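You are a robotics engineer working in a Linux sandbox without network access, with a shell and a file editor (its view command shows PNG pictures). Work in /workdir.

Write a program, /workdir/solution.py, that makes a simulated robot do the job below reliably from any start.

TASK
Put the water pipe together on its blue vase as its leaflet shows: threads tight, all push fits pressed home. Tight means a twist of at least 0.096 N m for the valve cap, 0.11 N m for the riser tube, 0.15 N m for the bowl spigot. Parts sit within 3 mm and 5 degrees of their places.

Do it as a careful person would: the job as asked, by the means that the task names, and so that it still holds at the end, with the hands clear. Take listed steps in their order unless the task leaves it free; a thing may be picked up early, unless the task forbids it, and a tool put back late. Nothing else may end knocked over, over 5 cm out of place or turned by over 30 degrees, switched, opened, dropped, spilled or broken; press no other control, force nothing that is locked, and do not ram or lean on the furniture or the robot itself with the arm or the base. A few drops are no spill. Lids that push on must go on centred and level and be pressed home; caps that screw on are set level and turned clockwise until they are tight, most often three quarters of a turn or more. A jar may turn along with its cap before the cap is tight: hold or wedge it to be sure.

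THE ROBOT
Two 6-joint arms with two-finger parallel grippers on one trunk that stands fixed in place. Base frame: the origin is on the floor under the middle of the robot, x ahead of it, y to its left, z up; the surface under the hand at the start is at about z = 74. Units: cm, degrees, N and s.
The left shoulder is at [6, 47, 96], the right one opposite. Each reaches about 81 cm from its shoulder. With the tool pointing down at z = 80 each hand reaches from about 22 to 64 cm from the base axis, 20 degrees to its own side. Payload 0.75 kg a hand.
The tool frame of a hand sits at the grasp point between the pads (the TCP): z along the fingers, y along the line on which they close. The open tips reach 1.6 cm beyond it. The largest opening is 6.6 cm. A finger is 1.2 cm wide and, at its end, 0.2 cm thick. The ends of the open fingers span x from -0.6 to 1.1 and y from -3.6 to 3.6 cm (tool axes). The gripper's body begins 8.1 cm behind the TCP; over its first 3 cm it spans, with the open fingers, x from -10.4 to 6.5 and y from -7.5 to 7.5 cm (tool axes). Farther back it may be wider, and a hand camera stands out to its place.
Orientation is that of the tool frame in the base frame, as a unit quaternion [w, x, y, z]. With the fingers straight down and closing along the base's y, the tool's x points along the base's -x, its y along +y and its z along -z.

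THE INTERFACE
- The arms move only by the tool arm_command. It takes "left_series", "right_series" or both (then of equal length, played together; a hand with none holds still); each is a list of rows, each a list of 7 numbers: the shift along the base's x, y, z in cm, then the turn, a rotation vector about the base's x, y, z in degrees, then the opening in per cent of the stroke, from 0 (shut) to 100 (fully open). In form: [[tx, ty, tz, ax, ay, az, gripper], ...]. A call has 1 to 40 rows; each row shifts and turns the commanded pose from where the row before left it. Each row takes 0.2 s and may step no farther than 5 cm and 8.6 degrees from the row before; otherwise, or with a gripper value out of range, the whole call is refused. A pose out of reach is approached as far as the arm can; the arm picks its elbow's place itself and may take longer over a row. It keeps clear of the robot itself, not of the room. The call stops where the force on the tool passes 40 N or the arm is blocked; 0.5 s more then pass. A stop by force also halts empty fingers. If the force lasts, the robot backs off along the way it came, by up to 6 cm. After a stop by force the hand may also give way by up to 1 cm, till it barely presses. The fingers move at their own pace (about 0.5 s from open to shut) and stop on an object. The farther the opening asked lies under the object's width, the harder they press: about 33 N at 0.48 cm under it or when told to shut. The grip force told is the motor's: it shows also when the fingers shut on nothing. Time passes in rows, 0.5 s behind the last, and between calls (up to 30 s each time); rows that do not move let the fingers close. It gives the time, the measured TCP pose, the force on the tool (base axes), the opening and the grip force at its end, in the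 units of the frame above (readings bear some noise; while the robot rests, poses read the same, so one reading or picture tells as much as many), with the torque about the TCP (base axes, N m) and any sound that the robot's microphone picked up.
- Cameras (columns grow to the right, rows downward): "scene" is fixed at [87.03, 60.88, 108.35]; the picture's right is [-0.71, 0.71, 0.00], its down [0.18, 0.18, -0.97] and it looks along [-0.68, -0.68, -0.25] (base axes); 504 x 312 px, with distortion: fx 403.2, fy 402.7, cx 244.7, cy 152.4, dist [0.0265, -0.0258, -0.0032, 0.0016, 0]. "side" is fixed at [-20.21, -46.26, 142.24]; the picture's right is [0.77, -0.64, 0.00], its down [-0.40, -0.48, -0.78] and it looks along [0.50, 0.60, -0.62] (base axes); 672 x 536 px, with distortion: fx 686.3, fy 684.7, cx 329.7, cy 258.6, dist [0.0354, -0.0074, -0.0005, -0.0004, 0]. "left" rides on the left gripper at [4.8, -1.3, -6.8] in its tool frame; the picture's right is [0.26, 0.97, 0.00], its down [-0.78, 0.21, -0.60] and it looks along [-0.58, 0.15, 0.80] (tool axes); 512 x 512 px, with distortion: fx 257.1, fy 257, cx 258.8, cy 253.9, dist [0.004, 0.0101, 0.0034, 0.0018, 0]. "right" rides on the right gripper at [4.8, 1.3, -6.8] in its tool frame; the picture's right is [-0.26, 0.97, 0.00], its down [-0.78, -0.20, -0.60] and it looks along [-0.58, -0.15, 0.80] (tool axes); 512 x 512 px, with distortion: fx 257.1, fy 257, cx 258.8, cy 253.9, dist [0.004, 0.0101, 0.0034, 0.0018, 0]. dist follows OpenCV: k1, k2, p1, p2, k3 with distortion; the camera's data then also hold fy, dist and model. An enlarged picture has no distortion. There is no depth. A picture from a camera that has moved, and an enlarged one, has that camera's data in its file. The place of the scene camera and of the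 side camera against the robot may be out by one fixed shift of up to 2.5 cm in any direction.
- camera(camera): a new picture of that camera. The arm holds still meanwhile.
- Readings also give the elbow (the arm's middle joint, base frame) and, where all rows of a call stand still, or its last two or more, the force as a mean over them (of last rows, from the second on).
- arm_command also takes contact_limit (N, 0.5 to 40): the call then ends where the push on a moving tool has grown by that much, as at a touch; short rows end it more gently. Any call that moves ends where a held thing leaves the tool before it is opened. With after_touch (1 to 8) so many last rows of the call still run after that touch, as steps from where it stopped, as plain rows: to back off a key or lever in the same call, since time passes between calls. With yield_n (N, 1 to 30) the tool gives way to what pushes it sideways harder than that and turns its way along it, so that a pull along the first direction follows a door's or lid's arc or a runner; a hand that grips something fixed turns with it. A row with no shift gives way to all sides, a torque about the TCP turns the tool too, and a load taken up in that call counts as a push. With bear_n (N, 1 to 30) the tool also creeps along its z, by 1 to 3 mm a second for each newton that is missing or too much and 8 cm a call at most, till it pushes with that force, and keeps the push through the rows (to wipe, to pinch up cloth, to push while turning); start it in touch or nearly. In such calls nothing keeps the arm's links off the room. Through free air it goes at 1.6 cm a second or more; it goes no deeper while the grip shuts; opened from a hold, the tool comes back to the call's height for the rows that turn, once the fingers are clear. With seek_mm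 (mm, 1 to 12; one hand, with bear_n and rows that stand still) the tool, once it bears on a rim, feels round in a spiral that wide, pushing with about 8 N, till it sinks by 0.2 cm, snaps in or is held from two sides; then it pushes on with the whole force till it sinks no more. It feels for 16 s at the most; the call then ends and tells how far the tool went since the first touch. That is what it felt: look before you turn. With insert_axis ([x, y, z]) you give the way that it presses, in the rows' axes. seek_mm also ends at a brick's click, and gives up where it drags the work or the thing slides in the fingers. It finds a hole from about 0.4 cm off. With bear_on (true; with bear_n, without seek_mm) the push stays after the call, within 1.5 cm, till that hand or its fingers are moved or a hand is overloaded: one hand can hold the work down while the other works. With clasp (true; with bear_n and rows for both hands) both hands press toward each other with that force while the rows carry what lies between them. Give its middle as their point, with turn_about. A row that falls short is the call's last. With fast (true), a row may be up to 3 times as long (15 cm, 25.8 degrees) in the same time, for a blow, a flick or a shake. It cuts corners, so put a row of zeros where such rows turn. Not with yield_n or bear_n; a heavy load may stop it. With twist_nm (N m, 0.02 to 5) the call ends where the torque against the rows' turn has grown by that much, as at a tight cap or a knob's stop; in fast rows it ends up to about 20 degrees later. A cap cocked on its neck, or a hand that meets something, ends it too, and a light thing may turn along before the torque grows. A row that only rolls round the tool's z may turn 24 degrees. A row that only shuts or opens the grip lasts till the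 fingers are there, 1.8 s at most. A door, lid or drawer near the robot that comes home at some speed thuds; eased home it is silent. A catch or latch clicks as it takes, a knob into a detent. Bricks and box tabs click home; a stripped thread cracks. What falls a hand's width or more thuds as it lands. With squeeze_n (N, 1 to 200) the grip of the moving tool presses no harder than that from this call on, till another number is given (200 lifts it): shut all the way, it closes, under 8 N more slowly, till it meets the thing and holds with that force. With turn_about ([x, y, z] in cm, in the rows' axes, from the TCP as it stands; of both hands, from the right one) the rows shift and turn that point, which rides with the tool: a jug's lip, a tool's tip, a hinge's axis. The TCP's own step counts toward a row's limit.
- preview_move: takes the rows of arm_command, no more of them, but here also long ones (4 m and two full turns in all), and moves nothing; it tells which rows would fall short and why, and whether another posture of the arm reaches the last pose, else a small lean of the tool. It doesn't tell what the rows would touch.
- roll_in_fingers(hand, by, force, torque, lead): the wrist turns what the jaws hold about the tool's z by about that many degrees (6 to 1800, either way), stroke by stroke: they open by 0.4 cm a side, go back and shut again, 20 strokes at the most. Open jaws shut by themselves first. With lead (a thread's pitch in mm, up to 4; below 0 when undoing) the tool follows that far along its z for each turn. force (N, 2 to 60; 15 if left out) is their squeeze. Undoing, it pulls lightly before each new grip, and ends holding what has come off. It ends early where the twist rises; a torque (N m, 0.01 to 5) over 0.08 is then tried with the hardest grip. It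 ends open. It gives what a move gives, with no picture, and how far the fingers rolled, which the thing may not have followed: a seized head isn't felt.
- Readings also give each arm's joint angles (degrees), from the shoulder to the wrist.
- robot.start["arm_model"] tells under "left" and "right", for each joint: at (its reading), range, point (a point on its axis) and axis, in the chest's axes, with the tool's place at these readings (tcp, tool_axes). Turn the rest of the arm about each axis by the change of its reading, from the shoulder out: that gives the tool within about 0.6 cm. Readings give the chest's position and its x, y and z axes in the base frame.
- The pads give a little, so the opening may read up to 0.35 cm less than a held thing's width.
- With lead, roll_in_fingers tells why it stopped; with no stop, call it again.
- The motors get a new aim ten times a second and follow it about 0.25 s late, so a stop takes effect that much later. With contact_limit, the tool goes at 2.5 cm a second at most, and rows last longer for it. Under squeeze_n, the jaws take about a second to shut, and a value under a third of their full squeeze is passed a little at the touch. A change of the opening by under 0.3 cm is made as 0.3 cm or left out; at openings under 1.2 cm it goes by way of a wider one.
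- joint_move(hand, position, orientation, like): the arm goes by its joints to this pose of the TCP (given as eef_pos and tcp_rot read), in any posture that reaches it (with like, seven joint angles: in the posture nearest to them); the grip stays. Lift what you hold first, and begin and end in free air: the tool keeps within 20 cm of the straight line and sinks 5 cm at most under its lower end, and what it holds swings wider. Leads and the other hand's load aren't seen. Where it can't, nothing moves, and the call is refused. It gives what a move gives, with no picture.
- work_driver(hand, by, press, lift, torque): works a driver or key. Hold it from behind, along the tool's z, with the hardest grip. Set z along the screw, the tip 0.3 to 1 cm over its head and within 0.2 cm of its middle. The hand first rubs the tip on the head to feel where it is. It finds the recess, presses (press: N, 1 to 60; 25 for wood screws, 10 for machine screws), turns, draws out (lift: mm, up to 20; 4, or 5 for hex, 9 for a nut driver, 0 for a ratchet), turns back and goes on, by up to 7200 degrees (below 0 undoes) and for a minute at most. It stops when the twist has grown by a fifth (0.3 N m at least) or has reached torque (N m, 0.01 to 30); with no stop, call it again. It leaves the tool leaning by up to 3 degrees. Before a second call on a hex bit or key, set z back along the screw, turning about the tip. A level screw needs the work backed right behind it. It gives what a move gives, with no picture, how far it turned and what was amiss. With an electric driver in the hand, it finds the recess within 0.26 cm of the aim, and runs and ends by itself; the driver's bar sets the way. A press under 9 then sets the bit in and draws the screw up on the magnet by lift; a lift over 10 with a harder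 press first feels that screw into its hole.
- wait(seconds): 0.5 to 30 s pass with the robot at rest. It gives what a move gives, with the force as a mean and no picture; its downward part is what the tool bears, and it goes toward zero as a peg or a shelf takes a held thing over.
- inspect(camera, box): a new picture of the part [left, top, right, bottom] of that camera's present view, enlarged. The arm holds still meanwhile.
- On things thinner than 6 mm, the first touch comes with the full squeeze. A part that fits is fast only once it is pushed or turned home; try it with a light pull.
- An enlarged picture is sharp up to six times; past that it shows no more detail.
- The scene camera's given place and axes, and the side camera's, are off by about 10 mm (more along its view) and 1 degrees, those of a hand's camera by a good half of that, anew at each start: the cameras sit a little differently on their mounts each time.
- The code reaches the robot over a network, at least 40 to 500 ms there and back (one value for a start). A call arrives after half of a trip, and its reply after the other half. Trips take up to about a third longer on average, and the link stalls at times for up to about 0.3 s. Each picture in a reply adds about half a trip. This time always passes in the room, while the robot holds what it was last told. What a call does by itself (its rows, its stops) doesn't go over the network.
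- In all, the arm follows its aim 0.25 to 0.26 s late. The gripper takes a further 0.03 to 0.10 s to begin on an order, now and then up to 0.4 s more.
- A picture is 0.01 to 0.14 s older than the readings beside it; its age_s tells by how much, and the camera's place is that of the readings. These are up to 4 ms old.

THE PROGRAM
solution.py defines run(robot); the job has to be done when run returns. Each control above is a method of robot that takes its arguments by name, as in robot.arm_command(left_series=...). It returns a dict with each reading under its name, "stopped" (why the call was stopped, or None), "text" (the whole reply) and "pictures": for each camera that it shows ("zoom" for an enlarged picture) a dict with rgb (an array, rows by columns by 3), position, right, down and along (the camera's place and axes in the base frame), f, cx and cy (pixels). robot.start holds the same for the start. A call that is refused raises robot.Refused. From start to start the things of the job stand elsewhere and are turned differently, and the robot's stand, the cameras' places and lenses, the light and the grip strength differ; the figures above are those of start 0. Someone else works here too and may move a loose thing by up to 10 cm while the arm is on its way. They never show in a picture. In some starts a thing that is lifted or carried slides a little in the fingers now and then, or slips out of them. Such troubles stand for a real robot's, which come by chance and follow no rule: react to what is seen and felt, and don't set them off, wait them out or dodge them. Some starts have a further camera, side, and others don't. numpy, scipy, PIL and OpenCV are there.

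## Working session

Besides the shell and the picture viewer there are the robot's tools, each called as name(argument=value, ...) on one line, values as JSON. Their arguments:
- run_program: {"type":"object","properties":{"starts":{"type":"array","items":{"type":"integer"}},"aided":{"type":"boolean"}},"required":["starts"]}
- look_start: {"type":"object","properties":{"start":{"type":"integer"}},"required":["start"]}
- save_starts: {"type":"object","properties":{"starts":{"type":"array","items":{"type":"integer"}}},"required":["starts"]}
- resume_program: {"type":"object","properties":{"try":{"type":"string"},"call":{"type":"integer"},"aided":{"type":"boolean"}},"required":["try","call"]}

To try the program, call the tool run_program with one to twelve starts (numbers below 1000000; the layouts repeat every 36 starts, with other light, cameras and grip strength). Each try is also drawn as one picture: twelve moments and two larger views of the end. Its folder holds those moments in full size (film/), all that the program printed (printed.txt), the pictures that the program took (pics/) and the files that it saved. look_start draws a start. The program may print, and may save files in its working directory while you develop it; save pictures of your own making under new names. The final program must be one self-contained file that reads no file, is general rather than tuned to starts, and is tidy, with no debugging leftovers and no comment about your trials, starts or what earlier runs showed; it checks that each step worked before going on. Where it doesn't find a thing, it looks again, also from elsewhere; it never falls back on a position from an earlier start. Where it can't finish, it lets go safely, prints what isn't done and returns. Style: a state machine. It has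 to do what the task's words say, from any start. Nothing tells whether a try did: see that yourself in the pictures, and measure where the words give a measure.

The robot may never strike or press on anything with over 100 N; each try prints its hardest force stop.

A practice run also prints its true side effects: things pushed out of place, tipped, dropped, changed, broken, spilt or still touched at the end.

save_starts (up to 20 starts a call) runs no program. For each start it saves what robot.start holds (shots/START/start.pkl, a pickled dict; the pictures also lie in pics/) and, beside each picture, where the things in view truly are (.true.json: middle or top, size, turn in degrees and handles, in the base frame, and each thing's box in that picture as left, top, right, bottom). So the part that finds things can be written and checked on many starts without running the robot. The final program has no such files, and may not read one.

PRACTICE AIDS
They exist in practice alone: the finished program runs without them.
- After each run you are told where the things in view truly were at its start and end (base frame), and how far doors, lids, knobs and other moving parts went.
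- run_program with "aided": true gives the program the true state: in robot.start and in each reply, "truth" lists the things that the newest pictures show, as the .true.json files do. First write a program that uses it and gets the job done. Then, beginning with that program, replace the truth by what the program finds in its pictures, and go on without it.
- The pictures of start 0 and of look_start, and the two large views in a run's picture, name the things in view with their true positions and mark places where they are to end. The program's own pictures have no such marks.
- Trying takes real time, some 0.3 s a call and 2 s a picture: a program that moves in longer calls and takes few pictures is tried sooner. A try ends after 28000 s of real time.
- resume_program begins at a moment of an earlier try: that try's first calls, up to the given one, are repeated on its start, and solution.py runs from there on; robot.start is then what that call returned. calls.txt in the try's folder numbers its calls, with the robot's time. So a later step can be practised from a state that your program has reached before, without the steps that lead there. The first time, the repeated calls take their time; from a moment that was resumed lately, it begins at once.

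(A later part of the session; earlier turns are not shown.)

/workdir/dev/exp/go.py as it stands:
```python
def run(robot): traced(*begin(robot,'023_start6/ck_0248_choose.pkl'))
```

```bash
cd /workdir/dev; cat src/h_plan.py src/i_look.py
```

```text
# ---------------------------------------------------------------- the leaflet's steps, and ways to hold the parts

class Step:
    """A part's seat on the part under it, how far above the seat the two meet, and how it is made fast.

    A push fit is pressed with the fingertips at this (height, opening); a thread needs this torque (N m).
    """

    def __init__(self, name, onto, seat, entry, offset=0.0, stem=0.0, press=None, torque=None, pinch=None):
        self.name, self.onto, self.entry, self.press, self.torque = name, onto, entry, press, torque
        self.mouth, self.pinch = entry + stem, pinch
        self.seat = Pose(p=(offset, 0, seat))


STEPS = [
    Step("white seal", "vase", 8.9, 1.6, press=(2.5, 4.3)),
    Step("hub", "white seal", -6.0, 1.82, stem=6.68, press=(10.6, 2.4)),
    Step("ball", "hub", 10.7, 1.22, -PORT),
    Step("black seal", "hub", 11.11, 1.0, PORT, press=(1.8, 1.6)),
    Step("valve cap", "hub", 10.6, 1.32, -PORT, torque=0.096, pinch=(0.7, 2.58)),
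    Step("hose spigot", "black seal", 0.5, 1.3, press=(4.1, 0.0)),
    Step("riser", "hub", 10.6, 0.85, torque=0.11, pinch=(5.6, 1.0)),
    Step("collar", "riser", 1.5, 6.9),
    Step("bead", "riser", 4.1, 4.3),
    Step("dish", "riser", 7.1, 1.3),
    Step("bowl spigot", "riser", 7.5, 0.9, torque=0.15, pinch=(0.45, 2.7)),
    Step("orange seal", "bowl spigot", 1.3, 1.5, press=(0.79, 2.6)),
    Step("head", "orange seal", 0.79, 1.21, press=(5.2, 4.75)),
    Step("lid", "head", 4.55, 0.65, press=(3.29, 0.0)),
]

# Places to pinch: the point (x, z) on the part, its width there, the slope of the wall (degrees), and how far
# a soft part is squashed to hold it.
HOLDS = {
    "vase": [(0, 9.4, 5.27)],
    "white seal": [(2.18, 2.15, 0.95), (1.91, 0.4, 0.43), (0, 2.05, 5.3, 0, 0.7)],
    "hub": [(PORT, 11.55, 2.3), (-PORT, 11.5, 1.78), (0, 9.8, 5.19), (0, 7.55, 3.38)],
    "ball": [(0, 0.8, 1.2)],
    "black seal": [(0, 1.6, 2.3, 0, 0.16), (0, 0.3, 1.62, 0, 0.16)],
    "valve cap": [(0, 1.4, 2.58), (0, 0.5, 2.58)],
    "hose spigot": [(0, 3.35, 1.34), (0, 1.7, 1.88)],
    "riser": [(0, 3.0, 1.0), (0, 6.0, 1.0), (0, 0.7, 2.79)],
    "collar": [(0, 1.5, 3.05), (0, 0.5, 3.55)],
    "bead": [(0, 1.7, 3.8)],
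    "dish": [(5.5, 1.05, 0.25, 33)],
    "bowl spigot": [(0, 2.2, 1.58), (0, 0.7, 2.7)],
    "orange seal": [(0, 1.6, 2.35, 0, 0.2), (0, 0.4, 3.19, 0, 0.2)],
    "head": [(0, 4.55, 5.37), (0, 0.9, 3.57)],
    "lid": [(0, 2.8, 1.77), (0, 0.8, 5.6)],
}
SPINS = [Pose(rot(EZ * spin)) for spin in range(0, 360, 15)]
PARK = np.array([10.0, -25.0, 105.0, 0.0, 100.0, 0.0])


class Grip:
    """The tool's pose in a part's frame, the part's width there, and the opening that lets it in."""

    def __init__(self, R, x, z, width, slope=0, squash=None):
        R = rot(EY * slope) @ R
        self.pose, self.width = Pose(R, [x, 0, z] - R @ PINCH), width
        self.opening, self.closing = min(width + 1.5, Arm.STROKE), width - squash if squash else 0.0

    def gap(self, body):
        """The least gap to the part's own points as the hand comes in and the fingers begin to close."""
        stages = [(back, hand_balls(self.opening)) for back in (0, 0.7, 1.5, 3)] + [(0, hand_balls(self.width + 0.7))]
        return min((body.query(backed(self.pose, back) @ balls[:, :3])[0] - balls[:, 3]).min() for back, balls in stages)


@functools.lru_cache(None)
def grips(name):
    """The grips on a part, each with a cost for not being on its best place."""
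    body, found = cKDTree(SHAPES[name].surface(0.15)[0]), {}
    for rank, hold in enumerate(HOLDS[name]):
        spins = range(0, 360, 30) if name == "hub" else (90, -90) if hold[0] else (0,)
        for spin, tilt in itertools.product(spins, range(-168, 181, 12)):
            grip = Grip(tool_axes(spin, tilt), *hold)
            if grip.gap(body) > 0.21:
                found[grip] = rank * (0.3 if name == "hub" else 1.5)
    return found


def alike(name, pose):
    """The poses that are the same to a thing as this one."""
    if not SHAPES[name].round:
        return [pose]
    plain = Pose(rot(EZ * heading(pose.axis)) @ rot(EY * angle(pose.axis, EZ)), pose.p)
    return [plain @ spin for spin in SPINS]


def backed(tool, distance):
    return tool.shifted(-distance * tool.axis)


# ---------------------------------------------------------------- planning postures and routes

@functools.lru_cache(60)
def hand_balls(width):
    """Balls (x, y, z, radius) that cover the hand at this opening."""
    half = [(x, width / 2 + 0.08 + 0.27 * h, TIP - h, 0.08 + 0.17 * h) for h in (0.1, 0.6, 1.2, 2.0, 3.0, 4.2)
            for x in np.linspace(-0.1 - 0.25 * h, 0.76 + 0.08 * h, 3)]
    half += [(x, width / 2 + 1.5, z, 1.15) for x in (-1.7, 0, 1.7) for z in (-4.4, -6.2)]
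    half += [(x, y, -8.5, 2.0) for x in (-1.1, 1.1) for y in (1.2, 3.7, 6.2)]
    half += [(4.9, 1.1, -7.5, 2.3), (-5.5, 0.5, -12, 3.2), (-8.2, 0.5, -12, 3.2)]
    return np.vstack([half, np.multiply(half, [1, -1, 1, 1]), [(0, 0, z, 4.0) for z in (-12.5, -16, -19.5)]])


def arm_balls(tool, q, balls):
    """The middles and radii of the balls round the hand and the forearm, for a stack of postures."""
    R, tcp, elbow, wrist, _ = tool.model.chain(q)
    forearm = elbow[:, None] + (wrist - elbow)[:, None] * np.linspace(0.2, 0.9, 7)[:, None]
    middles = np.concatenate([balls[:, :3] @ R.transpose(0, 2, 1) + tcp[:, None], forearm], 1)
    return tool.base.local @ middles, np.r_[balls[:, 3], np.full(7, 3.8)]


def cloud(name, pose):
    shape = SHAPES[name]
    return pose @ shape.surface(0.4 if shape.radius < 15 else 1.2)[0]


class Space:
    """The room that an arm has among the things and the furniture."""

    def __init__(self, world, arm, *unless, more=(), floor=TABLE):
        self.world, self.arm, self.tool, self.floor = world, arm, arm.tool, floor
        moving = (*unless, arm.tool)
        points = [cloud(thing.name, thing.pose) for thing in world.known() if not any(map(thing.rides_on, moving))]
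        self.tree = cKDTree(np.vstack([*points, *more, np.zeros((1, 3))]), balanced_tree=False)
        self.clutter = world.chart.away(world.chart.clutter())

    def balls(self):
        """The balls round the hand as it is now, and round what it holds."""
        loads = [self.tool.pose.inv @ thing.pose @ thing.shape.surface(1.0)[0] for thing in self.world.known()
                 if thing.rides_on(self.tool)]
        width = self.arm.width if loads else max(self.arm.width, self.arm.opening)
        return np.vstack([hand_balls(round(width, 1))] + [np.c_[load, np.full(len(load), 0.2)] for load in loads])

    def gaps(self, q, balls):
        """For each posture, the least gap between the arm and the room."""
        points, radii = arm_balls(self.tool, q, balls)
        x, z = points[..., 0], points[..., 2]
        things = np.minimum(self.tree.query(points, distance_upper_bound=6.5)[0], 6.5)
        trunk = np.hypot(np.maximum(x - 16.5, 0), np.maximum(z - 83.5, 0))
        clutter = np.hypot(self.world.chart.read(self.clutter, points), np.maximum(z - TABLE - 3, 0))
        floor = z - self.floor - radii
        return np.min([things - radii, trunk - radii, floor + 0.5, 4 * floor - 0.3, np.maximum(clutter - radii, 0.25)], (0, 2))

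    def apart(self, q, balls):
        """For each posture, the least gap to the other arm, where it is and where it is about to be."""
        other = self.arm.other
        theirs, sizes = arm_balls(other.tool, np.array([other.tool.q, *other.claims]), hand_balls(round(other.width)))
        points, radii = arm_balls(self.tool, q, balls)
        distance, nearest = cKDTree(theirs.reshape(-1, 3)).query(points, 3)
        return (distance - sizes[nearest % len(sizes)] - radii[:, None]).min((1, 2))

    def strain(self, q, room):
        """What a posture costs for being near a joint's limit, a straight wrist or a straight arm."""
        cost = 10 / (abs(room) + 1.5) + 4 * np.exp(-(q[:, 4] / 14) ** 2) + (q[:, 3] / 80) ** 2 + (q[:, 5] / 160) ** 4
        straight = 10 * np.exp((math.degrees(self.tool.model.crank) + 10 - q[:, 2]) / 14)
        return np.where(room > 0, cost + straight, np.inf)

    def rate(self, tools, opening, rise):
        """What it costs to work at each of these tool poses, to back away from it and to rise from it."""
        R, p = np.array([tool.R for tool in tools]), np.array([tool.p for tool in tools])
        there = self.tool.solve(R, p)
        solved = [there] + [self.tool.solve(R, p + shift, there[0]) for shift in (-2 * R[..., 2], -5 * R[..., 2], rise * EZ)]
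        cost = np.max([self.strain(q, room) for q, room in solved], 0)
        gap = np.full(len(tools), 1.8)
        for q, _ in solved:
            some = np.isfinite(cost) & (gap > 0.08)
            gap[some] = np.minimum(gap[some], self.gaps(q[some], hand_balls(round(opening, 1))))
        return np.where(gap > 0.08, cost + 1.2 / np.maximum(gap, 0.08), np.inf)

    def route(self, goal):
        """Postures that lead to the goal without touching anything, or None."""
        start, balls, random = self.tool.q, self.balls(), np.random.default_rng(0)
        nodes = [start, goal]
        for q in (start, goal):
            pose = self.tool.at(q)
            for shift in (4 * EZ, 9 * EZ, 15 * EZ, -6 * pose.axis, -12 * pose.axis):
                raised, room = self.tool.solve(pose.R, pose.p + shift, q)
                nodes += [raised] * int(room > 0)
        for share, back, bend in random.uniform([-0.2, 5, -10], [1.2, 50, 35], (30, 3)):
            between = start + (goal - start) * np.clip(share + random.normal(0, 0.2, 6), 0, 1)
            nodes.append(np.clip(between + [0, -back, bend, 0, (back - bend) / 2, 0], *(self.tool.model.limits + [6, -6]).T))
        nodes = np.array(nodes)
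        ends = np.minimum(self.gaps(nodes[:2], balls), self.apart(nodes[:2], balls) - 1)
        tips = self.tool.model.chain(nodes[:2])[1]

        def clear(a, b):
            q = np.linspace(a, b, int(abs(b - a) @ [1.0, 1.0, 0.8, 0.3, 0.4, 0.2] / 2.5) + 3)
            need = (ends - 0.25 + 0.15 * norm(self.tool.model.chain(q)[1][:, None] - tips, axis=-1)).min(1)
            return (np.minimum(self.gaps(q, balls), self.apart(q, balls) - 1) >= np.minimum(need, 2.0)).all()

        lengths = norm((nodes[:, None] - nodes) * [1, 1, 1, 0.6, 0.6, 0.4], axis=-1) + 6
        tried = set()
        while True:
            before = dijkstra(lengths, indices=0, return_predecessors=True)[1]
            if before[1] < 0:
                return None
            path = [1]
            while path[0]:
                path.insert(0, before[path[0]])
            for edge in set(zip(path, path[1:])) - tried:
                tried.add(edge)
                lengths[edge] *= clear(*nodes[list(edge)])
            if all(lengths[edge] for edge in zip(path, path[1:])):
                return nodes[path[1:]]

    def viewpoint(self, points, distances, slopes, worth):
        """The posture from which the camera best sees these points; worth(sight, distance) rates a line of sight."""
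        target, gaze = points.mean(0), swing([-0.2, 0, 1], EZ)
        lines = list(itertools.product(range(0, 360, 15), slopes))
        R = np.array([tool_axes(azimuth, 90 - slope) for azimuth, slope in lines])
        line, roll, distance = np.array(list(itertools.product(range(len(lines)), range(5), distances))).T
        sight = R[line, :, 2]
        R = R[line] @ turns(2, np.radians(60.0 * (roll - 2))) @ gaze
        eyes = target - sight * distance[:, None]
        q, room = self.tool.solve(R, eyes - R @ self.tool.mount.p)
        cost = 0.5 * self.strain(q, room - 2) + norm(q - self.tool.q, axis=1) / 150 - worth(sight, distance)
        other, balls = self.arm.other, self.balls()
        screens = [(shape, other.tool.pose) for shape in (HAND, *fingers(round(other.width, 2)))]
        screens += [(thing.shape, thing.pose) for thing in self.world.known()]

        @functools.lru_cache(None)
        def hidden_share(k):
            eye = Pose(p=eyes[line == k][0]).inv
            near = [(shape, eye @ pose) for shape, pose in screens if in_line(
                SHAPES["white seal"], eye @ Pose(p=target), shape, eye @ pose)]
            return hidden(eye @ points, near).mean()

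        best = np.inf, None
        for i in np.argsort(cost):
            if cost[i] >= best[0] - 1.0:
                break
            total = cost[i] + 5 * hidden_share(line[i])
            if total < best[0] and self.apart(q[[i]], balls)[0] > 3 and self.gaps(q[[i]], balls)[0] > 2.2:
                best = total, q[i]
        return best[1]

    def ways(self, name, poses, rise):
        """For each grip that will do, the best of these poses of a part at which to take it or to let it go."""
        found, up = [], np.array([pose.R[2] for pose in poses])
        for grip, rank in grips(name).items():
            lean = up @ grip.pose.R
            askew = abs(lean[:, 1]) - abs(grip.pose.R[2, 1])
            some = np.flatnonzero((lean[:, 2] < 0.25) & (askew < 0.75))
            if len(some):
                cost = self.rate([poses[i] @ grip.pose for i in some], grip.opening, rise) + rank / 2
                cost += np.degrees(np.arccos(np.minimum(-lean[some, 2], 1))) / 30 + 5 * abs(askew[some])
                found.append(Way(cost.min(), self.arm, grip, poses[some[cost.argmin()]]))
        return sorted((way for way in found if way.cost < np.inf), key=first)


Way = collections.namedtuple("Way", "cost arm grip pose")


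class Errand:
    """An arm takes a part at one pose and brings it to another, where the other arm's errand may begin."""

    def __init__(self, thing, pick, put, onward=None):
        self.thing, self.arm, self.grip, self.start, self.goal = thing, pick.arm, pick.grip, pick.pose, put.pose
        self.onward, self.cost = onward, pick.cost + put.cost + (onward.cost + 2 if onward else 0)


@functools.lru_cache(4000)
def spin_between(name, giver, taker):
    """The turn of a part about its axis that leaves most room between two hands with these grips, or None."""
    theirs = np.vstack([hand_balls(width) - [0, 0, back, 0] for width, back in (
        (giver.width, 0), (giver.opening, 0), (giver.opening, 2))])
    ours = np.vstack([hand_balls(width) - [0, 0, back, 0] for width, back in (
        (taker.width, 0), (taker.opening, 0), (taker.opening, 2))])
    sizes = [balls[:, 3] + 0.08 * (TIP - balls[:, 2]) for balls in (theirs, ours)]
    gaps = [((cdist(giver.pose @ theirs[:, :3], spin @ taker.pose @ ours[:, :3]) - sizes[0][:, None] - sizes[1]).min(), spin)
            for spin in SPINS[::3 if SHAPES[name].round else 24]]
    gap, spin = max(gaps, key=first)
    return spin if gap > 0.25 else None


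def meeting(thing, spaces, pick, put):
    """The errand in which one hand passes a part to the other in free air, or None."""
    spin = spin_between(thing.name, pick.grip, put.grip)
    if spin is None:
        return None
    tools = {pick.arm: pick.grip.pose, put.arm: spin @ put.grip.pose}
    facing = swing(tools[pick.arm].axis - tools[put.arm].axis, put.arm.model.shoulder - pick.arm.model.shoulder)
    R = np.array([rot([pitch, 0, yaw]) @ rot(EY * roll) @ facing
                  for pitch, yaw, roll in itertools.product((-20, 0, 20), (-25, 0, 25), range(0, 360, 20))])
    spots = np.array(list(itertools.product((27, 35, 43), (-20, -10, 0, 10, 20), (TABLE + 12, TABLE + 20))), float)
    R, spots = np.tile(R, (len(spots), 1, 1)), np.repeat(spots, len(R), 0)
    p, cost, postures = spots - R @ thing.pivot, (spots[:, 2] - TABLE) / 12, {}
    for arm, tool in tools.items():
        postures[arm], room = arm.tool.solve(R @ tool.R, p + R @ tool.p)
        cost = cost + spaces[arm].strain(postures[arm], room - 6)
    for i in np.argsort(cost)[:min(60, (cost < 12).sum())]:
        poses = Pose(R[i], p[i]), Pose(R[i], p[i]) @ spin
        if spaces[pick.arm].tree.query(cloud(thing.name, poses[0]), distance_upper_bound=3)[0].min() > 3:
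            give, take = (Way(spaces[way.arm].rate([pose @ way.grip.pose], way.grip.opening, 0)[0] / 2, way.arm, way.grip, pose)
                          for way, pose in zip((pick, put), poses))
            if give.cost + take.cost < cost[i] / 2 + 1.5:
                return Errand(thing, pick, give, Errand(thing, take, put))
    return None


# ---------------------------------------------------------------- getting about and looking round

COLOURED = ("blue", "clay", "green", "orange", "wood", "brass", "red")
GREY = ("white", "black", "steel")
WORK_MIDDLE = np.array([40.0, 0.0, TABLE])
BOXES = ([128, 0, 384, 256], [0, 0, 256, 256], [256, 0, 512, 256])


class Crew:
    """The two arms, which keep out of each other's way and lend each other their eyes."""

    def __init__(self, robot):
        self.world = World(robot)
        self.arms, self.things, self.chart = self.world.arms, self.world.things, self.world.chart
        self.floor = TABLE + 15

    def space(self, arm, *unless, more=()):
        return Space(self.world, arm, *unless, more=more, floor=self.floor)

    def travel(self, arm, goal):
        """Takes an arm to a posture round all that is known to be in the way."""
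        for attempt in range(3):
            route = self.space(arm).route(goal)
            if route is not None:
                arm.move(route, 3.0 if arm.held else 4.0)
                if abs(arm.tool.q - goal).max() < 6:
                    return
            elif attempt == 0 and goal is not PARK and not arm.other.held:
                self.park(arm.other)
        raise Trouble(f"the {arm.hand} arm found no clear way")

    def park(self, arm):
        arm.claims = arm.other.claims = []
        self.travel(arm, PARK)

    def approach(self, arm, pose, *later):
        """Takes the tool to a pose, with the other arm clear of that and of the poses that are to follow."""
        near = arm.tool.solve(later[-1].R, later[-1].p)[0]
        postures = np.array([arm.tool.solve(each.R, each.p, near)[0] for each in (pose, *later)])
        space, arm.other.claims = self.space(arm), []
        if not arm.other.held and space.apart(postures, space.balls()).min() < 2.5:
            self.park(arm.other)
        self.travel(arm, postures[0])
        arm.claims = list(postures)

    def calibrate(self, arm):
        """Learns where the hand's camera sits, from pictures of the fingers at two openings."""
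        for opening in (3.0, Arm.STROKE):
            arm.set_fingers(opening)
            shot = Shot(self.world, arm, [120, 120, 400, 400])
            fit = shot.match(arm.tool, fingers(round(arm.width, 2))[0])
            if fit.score > 0.3:
                shot.absorb(arm.tool, fit)

    def hope(self, wanted, near):
        """Rates the chart's squares as places of missing things: near a point, or among the other parts."""
        leads = [thing.middle for thing in self.world.known() if thing.name not in FIXTURES and thing.trust > SURE]
        middle = np.mean([*leads, WORK_MIDDLE], 0) if near is None else near
        hope = np.exp(-norm((self.chart.spots - middle)[..., :2] / ([28, 40] if near is None else 14), axis=-1) ** (
            2 if near is None else 1))
        hope *= np.clip(self.chart.away(self.chart.clutter()) / 8, 0.05, 1)
        if self.things["leaflet"].known:
            behind = self.things["leaflet"].pose.inv @ self.chart.spots
            hope *= (behind[..., 0] < -8) | (abs(behind[..., 1]) > 21)
        for thing in map(self.things.get, wanted):
            if 0 < thing.trust <= SURE:
                hope += 6 * (norm((self.chart.spots - thing.middle)[..., :2], axis=-1) < 6)
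        return hope

    def search(self, wanted, views, near=None):
        """Looks over the table, from one place after another, until the wanted things are found."""
        self.chart.searched[:] = 0
        sights = [EZ]
        for count in range(views):
            if all(self.things[name].trust > SURE for name in wanted):
                break
            promise = ndimage.gaussian_filter(self.hope(wanted, near) * 0.4 ** self.chart.searched, 7, mode="constant")
            spot = self.chart.spots[np.unravel_index(promise.argmax(), promise.shape)]
            self.chart.searched += norm(self.chart.spots - spot, axis=-1) < 9
            arm = min(self.arms, key=lambda arm: norm(spot - arm.model.shoulder))
            ring = spot + np.array([4 * level(azimuth) + EZ for azimuth in range(0, 360, 45)])
            if norm((arm.other.tool.pose.p - spot)[:2]) < 32:
                self.park(arm.other)
            arm.opening, arm.other.claims = Arm.STROKE, []
            q = self.space(arm).viewpoint(ring, (30, 34, 40), (50, 62, 74, 86), lambda sight, distance: (
                -3 * sight[:, 2] - distance / 10 - (sight @ np.transpose(sights)).max(1) ** 9))
            if q is not None:
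                self.travel(arm, q)
                sights.append(unit(spot - arm.tool.camera.pose.p))
                self.sweep(arm, near is not None or count > 7)

    def sweep(self, arm, fallen):
        self.world.relax()
        shots = [Shot(self.world, arm, box) for box in BOXES]
        for shot in shots:
            self.world.review(shot)
            self.world.scan(shot, COLOURED, fallen)
        if self.floor > TABLE:
            self.world.seek_leaflet(arm)
        for shot in shots:
            self.world.scan(shot, GREY, fallen)
        for shot in shots:
            self.chart.add(shot)

    def look(self, arm, point, radius, *things):
        """Checks things in one close picture of a place."""
        shot = Shot(self.world, arm, arm.box_round(point, radius))
        return [self.world.check(shot, thing, thing.base if thing is not things[-1] else thing) for thing in things]

    def watch(self, arm, thing, reference, point, radius):
        """Takes an arm to where its camera tells most about how a thing lies against another."""
        doubt = self.world.doubt_between(thing, reference, point)[:3, :3] + 0.02 ** 2 * np.eye(3)

        def worth(sight, distance):
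            along = sight[:, :, None] * sight[:, None]
            gain = (along / 0.012 ** 2 + (np.eye(3) - along) / 0.0015 ** 2) / distance[:, None, None] ** 2
            return -np.log(np.trace(np.linalg.inv(np.linalg.inv(doubt) + gain), axis1=1, axis2=2)) - distance / 12

        ring = point + np.array([radius * level(azimuth) + z * EZ for azimuth in range(0, 360, 45) for z in (-0.7, 0.7)])
        arm.opening = Arm.STROKE
        q = self.space(arm).viewpoint(ring, (15, 19, 24, 31), (12, 24, 38), worth)
        if q is None:
            raise Trouble(f"the {arm.hand} camera found no place from which to see the {thing.name}")
        self.travel(arm, q)
```

```bash
cd /workdir/dev; cat src/j_job.py; cat exp/trace.py; cat mk.sh from.sh lg; ls exp; cat exp/e2.py
```

```text
# ---------------------------------------------------------------- choosing places and errands

def footprint(thing):
    return norm((thing.pose @ thing.shape.corners - thing.middle)[:, :2], axis=1).max()


class Planner(Crew):
    def loose(self):
        return [thing for thing in self.world.known() if not thing.parent and thing.name not in FIXTURES + ("vase",)]

    def distances(self, things):
        """For each square of the chart, the level distance to the nearest of these things."""
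        points = np.vstack([cloud(thing.name, thing.pose) for thing in things] + [np.zeros((1, 3))])
        return cKDTree(np.unique(points[:, :2].round(1), axis=0)).query(self.chart.spots[..., :2])[0]

    def free_table(self):
        """For each square, how far the table round it is known to be free of all but the kit's own parts."""
        fixtures = self.distances([thing for thing in self.world.known() if thing.name in FIXTURES])
        return np.minimum(np.minimum(fixtures, self.chart.away(self.chart.clutter()) + 1), self.inside + 3)

    def fence(self):
        """Notes the area within which the parts lay; things are only ever put down there."""
        points = np.vstack([cloud(thing.name, thing.pose) for thing in self.loose() + [self.things["vase"]]])
        sides = ConvexHull(points[:, :2]).equations
        self.inside = -(self.chart.spots[..., :2] @ sides[:, :2].T + sides[:, 2]).max(-1)

    def spans(self, spots):
        """The level distances of spots from the nearer shoulder and from the farther one."""
        return np.sort([norm((spots - arm.model.shoulder)[..., :2], axis=-1) for arm in self.arms], 0)

    def awkwardness(self, spots):
        """How badly the pipe would stand at these spots for one arm to work from above while the other watches."""
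        near, far = self.spans(spots)
        return 3 * np.maximum(near - 49.5, 0) + np.maximum(38 - near, 0) + 0.4 * np.maximum(far - 68, 0) + np.maximum(
            28 - spots[..., 0], 0)

    def best_site(self):
        vase = self.things["vase"]
        cost = self.awkwardness(self.chart.spots) + 0.05 * norm(self.chart.spots - vase.pose.p, axis=-1)
        cost += 10 * np.maximum(7.5 - self.free_table(), 0)
        for name, room in (("rack", 9), ("leaflet", 10)):
            cost += np.maximum(room - self.distances([self.things[name]] * self.things[name].known), 0)
        for thing in self.loose():
            distance = self.distances([thing])
            cost += (2.5 + 3 * (thing.name in ("hub", "dish"))) * (distance < 7.0) + 0.7 * (distance < 9)
        return self.chart.spots[np.unravel_index(cost.argmin(), cost.shape)]

    def seat(self, step):
        return self.things[step.onto].pose @ step.seat

    def errand_to(self, thing, goals, rise, more=()):
        """The best errand that brings a part to one of some poses, from which it can rise so far, or None."""
        spaces = {arm: self.space(arm, thing, more=more) for arm in self.arms}
        picks = [way for arm in self.arms for way in spaces[arm].ways(thing.name, alike(thing.name, thing.pose), 4.0)]
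        puts = [way for arm in self.arms for way in spaces[arm].ways(thing.name, goals, rise)]
        pairs = sorted(itertools.product(picks, puts), key=lambda pair: pair[0].cost + pair[1].cost)
        errands = [Errand(thing, pick, put) for pick, put in pairs if pick.arm is put.arm and pick.grip is put.grip][:1]
        for pick, put in [(pick, put) for pick, put in pairs if pick.arm is not put.arm][:300]:
            if thing.name == "vase" or len(errands) > 3 or any(errand.cost < pick.cost + put.cost + 5 for errand in errands):
                break
            errands += filter(None, [meeting(thing, spaces, pick, put)])
        return min(errands, key=lambda errand: errand.cost, default=None)

    def fitting(self, step):
        return self.errand_to(self.things[step.name], [self.seat(step) @ spin for spin in SPINS], step.mouth + 2)

    def clearing(self, thing, site):
        """The errand that takes a part to a free place away from a site, or None."""
        rest = resting(thing.name, thing.pose)
        others = self.distances([other for other in self.loose() + [self.things["vase"]] if other is not thing])
        room = np.min([others, self.free_table(), norm(self.chart.spots - site, axis=-1) - 8.5], 0) - footprint(thing)
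        cost = 12 / np.clip(room, 0.01, 4.0) + (np.maximum(self.spans(self.chart.spots)[0] - 50, 0) / 4) ** 2
        cost += norm(self.chart.spots - thing.middle, axis=-1) / 15
        for _ in range(8):
            spot = self.chart.spots[np.unravel_index(cost.argmin(), cost.shape)]
            if cost.min() > 40:
                break
            cost[norm(self.chart.spots - spot, axis=-1) < 4] = np.inf
            moved = rest.shifted((spot - rest @ thing.pivot) * [1, 1, 0])
            errand = self.errand_to(thing, [moved.turned(spin.R, spot) for spin in SPINS], 4.0)
            if errand:
                return errand
        return None


# ---------------------------------------------------------------- the job, as a state machine

class Job(Planner):
    """Each state is a method that does one piece of work and returns the next state."""

    def __init__(self, robot):
        super().__init__(robot)
        self.todo, self.site, self.errand, self.troubles = list(STEPS), None, None, 0

    def run(self, state):
        while state:
            try:
                state = state()
            except Trouble as trouble:
                print(trouble)
                return

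    def survey(self):
        for arm in self.arms:
            self.calibrate(arm)
        self.search(list(SHAPES), 16)
        self.world.relax()
        for thing in sorted(self.world.known(), key=lambda thing: -thing.trust):
            self.world.settle(thing, 3.0)
        self.floor = TABLE
        self.fence()
        return self.choose

    def choose(self):
        if not self.todo:
            return self.finish
        step, vase = self.todo[0], self.things["vase"]
        thing = self.things[step.name]
        for needed in (vase, thing):
            if needed.trust <= SURE:
                self.search([needed.name], 10, needed.middle)
            if not needed.known:
                raise Trouble(f"the {needed.name} was not found")
        if self.site is None and self.awkwardness(vase.pose.p) > 5:
            self.site = self.best_site()
        if self.site is not None:
            return self.make_site
        if thing.parent is self.things[step.onto]:
            return self.fasten
        self.errand, self.fitting_now = self.fitting(step), True
        return self.take

    def make_site(self):
        """Clears the pipe's site, part by part, and then brings the vase there."""
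        vase, self.fitting_now = self.things["vase"], False
        for step in self.todo:
            thing = self.things[step.name]
            if thing in self.loose() and self.chart.read(self.distances([thing]), self.site[None])[0] < 6.9:
                self.errand = self.clearing(thing, self.site)
                return self.take
        self.errand = self.errand_to(vase, [Pose(p=self.site) @ spin for spin in SPINS], 7.0)
        return self.take

    def take(self):
        errand = self.errand
        if errand is None:
            raise Trouble("there is no way to take a part")
        arm, thing, grip = errand.arm, errand.thing, errand.grip

        def tool():
            return (spun_like(thing.pose, errand.start) if thing.shape.round else thing.pose) @ grip.pose

        arm.opening = grip.opening
        self.approach(arm, backed(tool(), 5), tool().shifted(5 * EZ), tool())
        for back in (2.2, 0.6):
            thing.loosen(variances([0.1, 0.1, 0.03], 1.0))
            if not self.look(arm, thing.middle, thing.shape.radius + 1, thing)[0]:
                thing.trust = 0.0
                arm.glide(backed(arm.tool.pose, 3))
                return self.choose
            if norm(tool().p - (errand.start @ grip.pose).p) > 1.2:
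                arm.glide(backed(arm.tool.pose, 3))
                return self.choose
            arm.reach(backed(tool(), back), 0.2 + back / 10)
        arm.reach(tool(), 0.13)
        arm.set_fingers(grip.closing)
        if abs(arm.width - grip.width + 0.15) > 0.5:
            raise Trouble(f"the fingers closed to {arm.width} on the {thing.name}")
        offset = arm.tool.pose.inv @ (tool() @ PINCH) - PINCH
        thing.put(arm.tool.pose @ grip.pose.inv.shifted(offset * [1, 0, 1]), variances(0.05, 1.0), arm.tool)
        thing.jostle()
        arm.held = thing
        if arm.other.held:
            self.let_go(arm.other)
        else:
            arm.glide(arm.tool.pose.shifted(EZ * (10.5 if thing.middle[2] > 80 and thing.name == "hub" else 4.5)), 1.5)
        self.look(arm, thing.middle, thing.shape.radius + 1, thing)
        return self.offer if errand.onward else self.fit if self.fitting_now else self.set_down

    def offer(self):
        self.approach(self.errand.arm, *[self.carrying(self.errand.goal)] * 2)
        self.errand = self.errand.onward
        return self.take

    def carrying(self, pose):
        """The tool's pose that gives the held thing this pose, turned about its axis as planned."""
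        errand = self.errand
        return spun_like(pose, errand.goal @ errand.grip.pose @ errand.thing.local) @ errand.thing.local.inv

    def let_go(self, arm):
        arm.set_fingers(arm.width + 1.1)
        arm.held = None
        arm.glide(backed(arm.tool.pose, 4.0), 1.5)

    def set_down(self):
        arm, thing, goal = self.errand.arm, self.errand.thing, self.errand.goal
        self.approach(arm, self.carrying(goal.shifted(5 * EZ)), self.carrying(goal))
        thing.jostle()
        self.look(arm, thing.middle, thing.shape.radius + 1, thing)
        arm.reach(self.carrying(goal.shifted(0.6 * EZ)), 0.2, pace=1.5)
        arm.glide(self.carrying(goal.shifted(-0.15 * EZ)), 0.3, free=False)
        thing.put(resting(thing.name, thing.pose), variances([0.3, 0.3, 0.1], 2.0))
        self.let_go(arm)
        self.look(arm, thing.middle, thing.shape.radius + 1, thing)
        if thing.name == "vase":
            self.site = None
            self.world.settle(thing)
        return self.choose

    def height(self, step):
        """How far a part is above its seat."""
        return (self.seat(step).inv @ self.things[step.name].middle)[2] - SHAPES[step.name].middle[2]

    def fit(self):
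        step, arm, thing = self.todo[0], self.errand.arm, self.errand.thing
        onto = self.things[step.onto]

        def tool(height):
            return self.carrying(self.seat(step) @ Pose(p=height * EZ))

        def inspect(camera):
            low, high = self.seat(step) @ (step.mouth * EZ), thing.pose @ (thing.shape.height * EZ)
            return self.look(camera, (low + high) / 2, max(norm(high - low) / 2, min(thing.shape.radius, 4)) + 1.5, onto, thing)

        foot = (step.mouth - step.entry) * EZ
        self.approach(arm, tool(step.mouth + 2.5), tool(0))
        thing.jostle()
        inspect(arm)
        for height in (step.mouth + 1.0, step.entry + 0.5):
            self.watch(arm.other, thing, onto, self.seat(step) @ ((step.mouth + 1) * EZ), min(thing.shape.radius, 2.0))
            inspect(arm.other)
            arm.reach(tool(height), 0.15, thing.local @ foot)
        thing.jostle(0.15)
        inspect(arm)
        inspect(arm.other)
        arm.reach(tool(step.entry + 0.3), 0.07, thing.local @ foot)
        arm.glide(tool(max(step.entry - 0.6, 0) if step.name != "ball" else 1.05), 0.3, free=False)
        thing.jostle(0.3)
        inspect(arm.other)
        if step.name != "ball":
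            if self.height(step) > step.entry - 0.1:
                raise Trouble(f"the {thing.name} did not go in")
            arm.glide(tool(0.15), 0.6, free=False)
            thing.jostle(0.3)
            inspect(arm.other)
        seat = self.seat(step) @ Pose(p=(self.height(step) if step.press or step.torque else 0) * EZ)
        thing.put(spun_like(seat, thing.pose), variances([0.06, 0.06, 0.2], 1.5), onto)
        self.let_go(arm)
        self.look(arm.other, thing.middle, thing.shape.radius + 1.5, onto, thing)
        return self.fasten

    def over(self, step, point, opening):
        """The arm that best works on a part from straight above, and its tool's pose in the frame of the part's seat."""
        ways = [spin @ Pose(tool_axes(0), point) for spin in SPINS]
        costs = [self.space(arm, self.things[step.name]).rate([self.seat(step) @ way.shifted(0.5 * EZ) for way in ways], opening, 4.0)
                 for arm in self.arms]
        hand, way = np.unravel_index(np.argmin(costs), (2, len(ways)))
        if np.min(costs) == np.inf:
            raise Trouble(f"neither hand can get at the {step.name} from above")
        return self.arms[hand], ways[way]

    def fasten(self):
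        step = self.todo[0]
        return self.press if step.press else self.screw if step.torque else self.confirm

    def press(self):
        step = self.todo[0]
        thing, onto, (top, opening) = self.things[step.name], self.things[step.onto], step.press
        arm, way = self.over(step, [0.33, 0, top + TIP], opening)

        def tool(height):
            return self.seat(step) @ way.shifted(height * EZ)

        arm.opening = max(opening, 3.5)
        clear = self.height(step) + thing.shape.height - top
        self.approach(arm, tool(clear + 2.5), tool(0))
        self.look(arm, thing.pose @ (top * EZ), thing.shape.radius + 1, thing)
        arm.opening = opening
        arm.reach(tool(clear + 0.5), 0.1)
        arm.glide(tool(self.height(step)), 0.4, free=False)
        arm.sounds = ""
        for force in (10, 18, 25, 31, 36):
            arm.lean(tool(arm.tool.pose.p[2] - tool(0).p[2]), force)
            if "snap" in arm.sounds:
                break
        arm.lean(arm.tool.pose, 0)
        arm.glide(tool(clear + 3))
        thing.loosen(variances([0.03, 0.03, 0.3], 1.0))
        self.look(arm.other, thing.pose @ (top * EZ), 4.5, onto, thing)
        return self.confirm

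    def screw(self):
        step = self.todo[0]
        thing, onto = self.things[step.name], self.things[step.onto]
        z, width = step.pinch
        arm, way = self.over(step, [0, 0, z + TIP], width + 0.9)

        def tool(height):
            return self.seat(step) @ way.shifted(height * EZ)

        arm.opening = width + 1.5
        clear = self.height(step) + thing.shape.height - z
        self.approach(arm, tool(clear + 2.5), tool(0))
        self.look(arm, thing.pose @ (z * EZ), thing.shape.radius + 1, thing)
        arm.reach(tool(self.height(step) + 0.6), 0.2)
        arm.reach(tool(self.height(step)), 0.08)
        for _ in range(6):
            reply = arm.heed(arm.robot.roll_in_fingers(hand=arm.hand, by=180, force=15, torque=1.3 * step.torque, lead=1.5))
            log(reply["text"][:900])
            thing.loosen(variances([0.03, 0.03, 0.3], 1.0))
            self.things["vase"].loosen(variances([0.1, 0.1, 0.01], [0.1, 0.1, 3.0]))
            self.look(arm.other, thing.pose @ (z * EZ), 6.5, self.things["hub"], thing)
        arm.opening = width + 1.2
        arm.resync()
        arm.glide(tool(clear + 3))

    def confirm(self):
        step = self.todo.pop(0)
        return self.choose

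    def finish(self):
        pass


# ---- development tracing (not part of the final program)
import pickle, time, os, sys, traceback
cv2.setNumThreads(1)
np.set_printoptions(precision=2,suppress=True,linewidth=220)
NAME={'water pipe vase':'vase','large white seal':'white seal','water pipe hub':'hub','valve ball':'ball','small black seal':'black seal','valve cap':'valve cap','hose spigot':'hose spigot','riser tube':'riser','brass collar':'collar','green stem bead':'bead','coal dish':'dish','bowl spigot':'bowl spigot','orange bowl seal':'orange seal','clay pipe head':'head','coal lid':'lid'}
class T: f=None; n=0; t=0; truth={}; fresh={}; pics=0; last=None
def log(*a):
    if T.f is None: T.f=open('log.txt','w')
    print(T.n,*[round(float(x),2) if isinstance(x,(float,np.floating)) else x for x in a],file=T.f,flush=True)
USUAL=('eef_pos','tcp_rot','force','torque','width','angles','elbow','chest','time','text','pictures','truth','stopped','joints allow')
class Spy:
    def __init__(s,robot): s.robot=robot; s.start=robot.start; s.Refused=robot.Refused
    def __getattr__(s,name):
        def call(**k):
            r=getattr(s.robot,name)(**k); T.n+=1; T.t=r.get('time',T.t)
            if r.get('truth'): T.fresh={NAME[t['name']]:t for t in r['truth'] if t['name'] in NAME}; T.truth.update(T.fresh)
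            if name not in('camera','inspect'):
                T.last=r; h=k.get('hand') or ('left' if 'left_series' in k else 'right')
                log('   .',name[:4],h[0],len(k.get(h+'_series',[])),{a:b for a,b in k.items() if 'series' not in a and a!='hand'} or '',np.array(r[h+'_eef_pos']),'F',np.array(r[h+'_force']),'Mz',r[h+'_wrist_torque'][2],'w',r[h+'_width'],r[h+'_grip_force'],r['stopped'] or '',{a:b for a,b in r.items() if not any(u in a for u in USUAL)} or '')
            return r
        return call
def overlay(fit,text,size=300):
    view,shape,pose=fit.view,fit.shape,fit.pose
    uv=view.project(pose@shape.corners); lo,hi=np.maximum(uv.min(0),0),np.minimum(uv.max(0),view.size); s=max((hi-lo).max()*1.3,20); c=(lo+hi)/2; k=size/s
    M=np.array([[k,0,size/2-k*c[0]],[0,k,size/2-k*c[1]]]); im=cv2.warpAffine(view.rgb,M,(size,size),flags=cv2.INTER_CUBIC)
    if hasattr(fit,'agreement') and len(fit.agreement)==len(fit.outline.uv):
        for (u,v),a in zip(fit.outline.uv*k+M[:,2],fit.agreement): cv2.circle(im,(int(u*16),int(v*16)),10,(0,255,0) if a>.35 else (255,0,0),-1,cv2.LINE_AA,4)
    im=np.ascontiguousarray(im[::-1,::-1,::-1]); cv2.putText(im,text,(3,14),0,.45,(0,255,255),1)
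    T.pics+=1; cv2.imwrite(f'fit_{T.n:04d}_{T.pics:04d}_{text.split(":")[0].replace(" ","_")}.jpg',im)
def after(cls,name):
    def wrap_(hook):
        old=getattr(cls,name)
        def new(*a,**k): r=old(*a,**k); hook(r,*a,**k); return r
        new.__name__=name; setattr(cls,name,new)
    return wrap_
def told(th):
    t=T.fresh.get(th.name)
    return f"{th.middle} t{angle(th.pose.axis,EZ):.1f}"+(f" loc {th.local.p}" if th.parent else '')+(f" TRUE {t['centre']} t{t['tilt']} y{t['yaw']:.0f}" if t else '')
@after(Shot,'match')
def _(fit,shot,frame,shape,*a):
    if not a: T.fit=fit
@after(World,'check')
def _(r,world,shot,th,*a):
    f=r or T.fit
    if f is not T.fit: log('  MOVED',th.name,T.fit.score)
    if r is None and f.share<.15: return
    if not QUIET[0] or r is False: 
        log('  check',shot.arm.hand[0],th.name,'ok' if r else r,f.score,f.share,round(getattr(f,'surprise',-1)),told(th)); overlay(f,f'{th.name}: {T.n} {f.score:.2f} {"ok" if r else r}')
QUIET=[0]
_review=World.review
def review(w,s): QUIET[0]=1; _review(w,s); QUIET[0]=0
World.review=review
@after(World,'admit')
def _(r,world,shot,th,fit): log('  FOUND',shot.arm.hand[0],th.name,fit.score,'weak',fit.weakest(),told(th)); overlay(fit,f'found {th.name}: {T.n} {fit.score:.2f}')
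@after(Shot,'sheet')
def _(r,shot): log('  sheet',r[0],r[1].p,heading(r[1].R[:,0]))
class Saver(pickle.Pickler):
    def persistent_id(s,o):
        if isinstance(o,Spy): return ('robot',0)
        if isinstance(o,type) and globals().get(o.__name__) is o: return ('cls',o.__name__)
        if isinstance(o,Shape): return ('shape',[k for k in SHAPES if SHAPES[k] is o][0])
        if isinstance(o,Step): return ('step',STEPS.index(o))
def save(job,state):
    with open(f'ck_{T.n:04d}_{state}.pkl','wb') as f: Saver(f).dump((job,state,T.n))
def load(path,robot):
    class L(pickle.Unpickler):
        def persistent_load(s,i): return {'robot':lambda k:robot,'cls':globals().get,'shape':SHAPES.get,'step':STEPS.__getitem__}[i[0]](i[1])
    job,state,T.n=L(open(path,'rb')).load(); return job,state
@after(Arm,'glide')
def _(r,arm,pose,*a,**k):
  if T.f is not sys.stdout: T.f.seek(T.f.tell()-1); print(' miss',(10*(arm.tool.pose@PINCH-pose@PINCH)).round(1),file=T.f)
def traced(job,state,stop=None):
    while state:
        log('STATE',state.__name__,job.todo[0].name if job.todo else '',f'{T.t:.0f}s cpu {time.process_time():.0f}'); save(job,state.__name__)
        if stop and stop(job,state.__name__): return
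        try: state=state()
        except Exception: log(traceback.format_exc()); return
        e=job.errand
        if state and state.__name__=='take' and e and e.cost<np.inf: log('ERRAND',e.arm.hand,e.thing.name,e.cost,'fit' if job.fitting_now and not e.onward else e.goal.p,(e.grip.pose@PINCH)[::2],'tilts',angle((e.start@e.grip.pose).axis,-EZ),angle((e.goal@e.grip.pose).axis,-EZ))
def begin(robot,ck=None,stop=None):
    robot=Spy(robot)
    if ck: job,state=load('/workdir/runs/'+ck,robot); T.n+=147*ck.startswith('019')
    else:
        job,state=Job(robot),'survey'
        for a in job.arms: a.lens.rgb=None
    return job,getattr(job,state)
_play=Arm.play
def play(arm,aims,pace,**k):
    a,m,t=arm.aim.copy(),arm.tool.motors.copy(),T.t; r=_play(arm,aims,pace,**k)
    with open('moves.pk','ab') as f: pickle.dump((T.n,arm.hand,t,T.t,a,np.array(aims),m,arm.tool.motors.copy(),arm.sense.copy(),arm.lag(m),arm.lag(arm.tool.motors),sys._getframe(1).f_code.co_name,sys._getframe(1).f_locals.get('free')),f)
    return r
Arm.play=play
Arm.sounds=''
#!/bin/bash
# mk.sh [exp]: build solution.py from src (+ tracing and an experiment)
cd /workdir/dev
if [ -z "$1" ]; then cat src/*.py > ../solution.py; else cat src/*.py exp/trace.py exp/$1.py > ../solution.py; fi
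python3 -m py_compile ../solution.py && wc -l ../solution.py
#!/bin/bash
# from.sh [run/ck_file]: traced job from a checkpoint (or from the start)
cd /workdir/dev
if [ -z "$1" ]; then A=None; else A="'$1'"; fi
echo "def run(robot): traced(*begin(robot,$A))" > exp/go.py; ./mk.sh go
#!/bin/bash
# lg run [from-pattern]: compact log
sed -n "/${2:-.}/,\$p" /workdir/runs/$1*/log.txt | sed -e 's/  */ /g' -e 's/\[ /[/g' -e 's/ \]/]/g' -e 's/, / /g' -e 's/ \. arm_//' -e "s/ check//" -e "s/ Mz [-0-9.]*//" -e "s/ y-\?[0-9]*$//" | cut -c1-${W:-190}
common.py
e1.py
e2.py
e3.py
e4.py
fine.py
go.py
photos.py
photos2.py
survey.py
trace.py
vase.py
def traced(job,state,stop=None):
    while state:
        log('STATE',state.__name__,job.todo[0].name if job.todo else ''); save(job,state.__name__)
        if stop and stop(job,state.__name__): return
        try: state=state()
        except Exception: log(traceback.format_exc()); return
        e=job.errand
        if state and state.__name__=='take' and e and e.cost<np.inf: log('ERRAND',e.arm.hand,e.thing.name,e.cost,'fit' if job.fitting_now else e.goal.p,'tilts',angle((e.start@e.grip.pose).axis,-EZ),angle((e.goal@e.grip.pose).axis,-EZ))
def run(robot):
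    robot=Spy(robot); job=Job(robot)
    for a in job.arms: a.lens.rgb=None
    traced(job,job.survey)
    for t in job.things.values(): log(t.name,t.trust,len(t.sightings),t.middle,round(angle(t.pose.axis,EZ)),(t.middle-T.truth[t.name]['centre'],T.truth[t.name]['tilt']) if t.name in T.truth else '')
```

```bash
cd /workdir/dev
W=700 ./lg 024 "STATE screw" | head -60; tail -30 /workdir/runs/024_start6/calls.txt | cut -c1-200; ls /workdir/runs/024_start6 | head -30
```

```text
348 STATE screw valve cap 519s cpu 18
349 l 22 [27.66 43.65 110.69] F [4.6 -0.8 2.6] w 6.55 0.0 
350 r 6 [38.04 -16.31 93.94] F [-5.2 -4.5 -0.1] w 4.09 0.1 
351 r valve cap ok 0.73 1.0 1 [38.08 -16.76 88.94] t0.1 loc [-4.12 -0.01 11.02] TRUE [38.1 -16.9 88.9] t0
352 r 6 [38.17 -16.38 90.7] F [0.1 1. 1.1] w 4.09 0.0 miss [0.1 1.1 0.1]
353 r 2 [38.19 -16.52 90.06] F [0.1 1. 2.6] w 4.09 0.0 miss [0.2 -0.6 -0.1]
354 . roll r 0 {'by': 180 'force': 15 'torque': 0.12480000000000001 'lead': 1.5} [38.51 -16.5 89.45] F [0.3 0.6 0.2] w 6.61 0.0 the twist at the wrist rose to the torque asked for {'fingers rolled': 13.0 'strokes': 2}
354 time: 586.3
left_eef_pos: [27.46 43.8 110.61]
left_tcp_rot: [-0.009 0.125 0.992 0.008]
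left_force: [0.4 -1.1 0.2]
left_mean force: [0.05 -0.3 -0.14]
left_wrist_torque: [0.0 0.0 0.05]
left_width: 6.55
left_grip_force: 0.0
left_joint angles: [9.3 -25.5 0.0 106.0 -0.9 100.5 -5.2]
left_elbow: [-1.39 48.22 125.6]
right_eef_pos: [38.51 -16.5 89.45]
right_tcp_rot: [0.011 -0.589 0.808 -0.025]
right_force: [0.3 0.6 0.2]
right_mean force: [0.27 0.06 0.13]
right_wrist_torque: [-0.01 0.04 -0.02]
right_width: 6.61
right_grip_force: 0.0
right_joint angles: [44.5 22.2 0.0 91.7 -3.3 65.4 -26.4]
right_elbow: [17.98 -35.2 121.49]
chest position: [-0.01 -0.01 96.0]
chest axes: [[1.0 0.0 0.0] [0.0 1.0 0.0] [0.0 0.0 1.0]]
fingers rolled: 13.0
strokes: 2
stopped: the twist at the wrist rose to the torque asked for
356 . roll r 0 {'by': 180 'force': 15 'torque': 0.12480000000000001 'lead': 1.5} [39.1 -16.35 88.41] F [2.1 1.8 -0.2] w 6.59 0.0 the twist at the wrist rose to the torque asked for {'fingers rolled': 21.0 'strokes': 2}
356 time: 630.0
left_eef_pos: [27.45 43.81 110.63]
left_tcp_rot: [-0.008 0.124 0.992 0.008]
left_force: [0.5 -0.2 0.6]
left_mean force: [0.16 -0.19 0.17]
left_wrist_torque: [0.0 0.04 0.01]
left_width: 6.55
left_grip_force: 0.1
left_joint angles: [9.3 -25.5 0.0 106.0 -0.9 100.5 -5.2]
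left_elbow: [-1.39 48.22 125.6]
right_eef_pos: [39.1 -16.35 88.41]
right_tcp_rot: [0.016 -0.443 0.896 -0.027]
right_force: [2.1 1.8 -0.2]
right_mean force: [2.15 1.87 0.4]
right_wrist_torque: [-0.02 0.08 -0.1]
right_width: 6.59
right_grip_force: 0.0
right_joint angles: [44.3 24.0 0.0 91.0 -3.9 64.3 -6.6]
right_elbow: [18.61 -34.7 120.99]
chest position: [-0.01 -0.01 96.0]
chest axes: [[1.0 0.0 0.0] [0.0 1.0 0.0] [0.0 0.0 1.0]]
fingers rolled: 21.0
strokes: 2
stopped: the twist at the wrist rose to the torque asked for
358 . roll r 0 {'by': 180 'force': 15 'torque': 0.12480000000000001 'lead': 1.5} [39.35 -16.09 88.65] F [1.4 1.6 0.7] w 6.59 0.2 the twist at the wrist rose to the torque asked for {'fingers rolled': 8.0 'strokes': 2}
358 time: 662.3
left_eef_pos: [27.45 43.82 110.63]
left_tcp_rot: [-0.008 0.125 0.992 0.008]
337 504.6 s inspect
338 506.5 s arm_command
339 507.9 s arm_command
340 509.2 s arm_command
341 510.6 s arm_command
342 512.4 s arm_command
343 512.7 s inspect
344 515.0 s arm_command
345 515.3 s inspect
346 517.2 s arm_command
347 519.2 s arm_command
348 519.4 s inspect
349 525.4 s arm_command
350 527.4 s arm_command
351 527.6 s inspect
352 529.8 s arm_command
353 531.0 s arm_command
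354 586.3 s roll_in_fingers
355 586.5 s inspect
356 630.0 s roll_in_fingers
357 630.2 s inspect
358 662.3 s roll_in_fingers
359 662.5 s inspect
360 698.0 s roll_in_fingers
361 698.3 s inspect
362 730.0 s roll_in_fingers
363 730.2 s inspect
364 763.4 s roll_in_fingers
365 763.6 s inspect
366 767.0 s arm_command
calls.txt
ck_0248_choose.pkl
ck_0248_take.pkl
ck_0258_fit.pkl
ck_0274_choose.pkl
ck_0274_confirm.pkl
ck_0274_fasten.pkl
ck_0274_take.pkl
ck_0285_fit.pkl
ck_0307_fasten.pkl
ck_0307_press.pkl
ck_0318_choose.pkl
ck_0318_confirm.pkl
ck_0318_take.pkl
ck_0327_fit.pkl
ck_0348_fasten.pkl
ck_0348_screw.pkl
film
film.png
fit_0251_0001_ball.jpg
fit_0253_0002_ball.jpg
fit_0258_0003_ball.jpg
fit_0260_0004_hub.jpg
fit_0260_0005_ball.jpg
fit_0262_0006_hub.jpg
fit_0262_0007_ball.jpg
fit_0265_0008_hub.jpg
fit_0265_0009_ball.jpg
fit_0267_0010_hub.jpg
fit_0267_0011_ball.jpg
```

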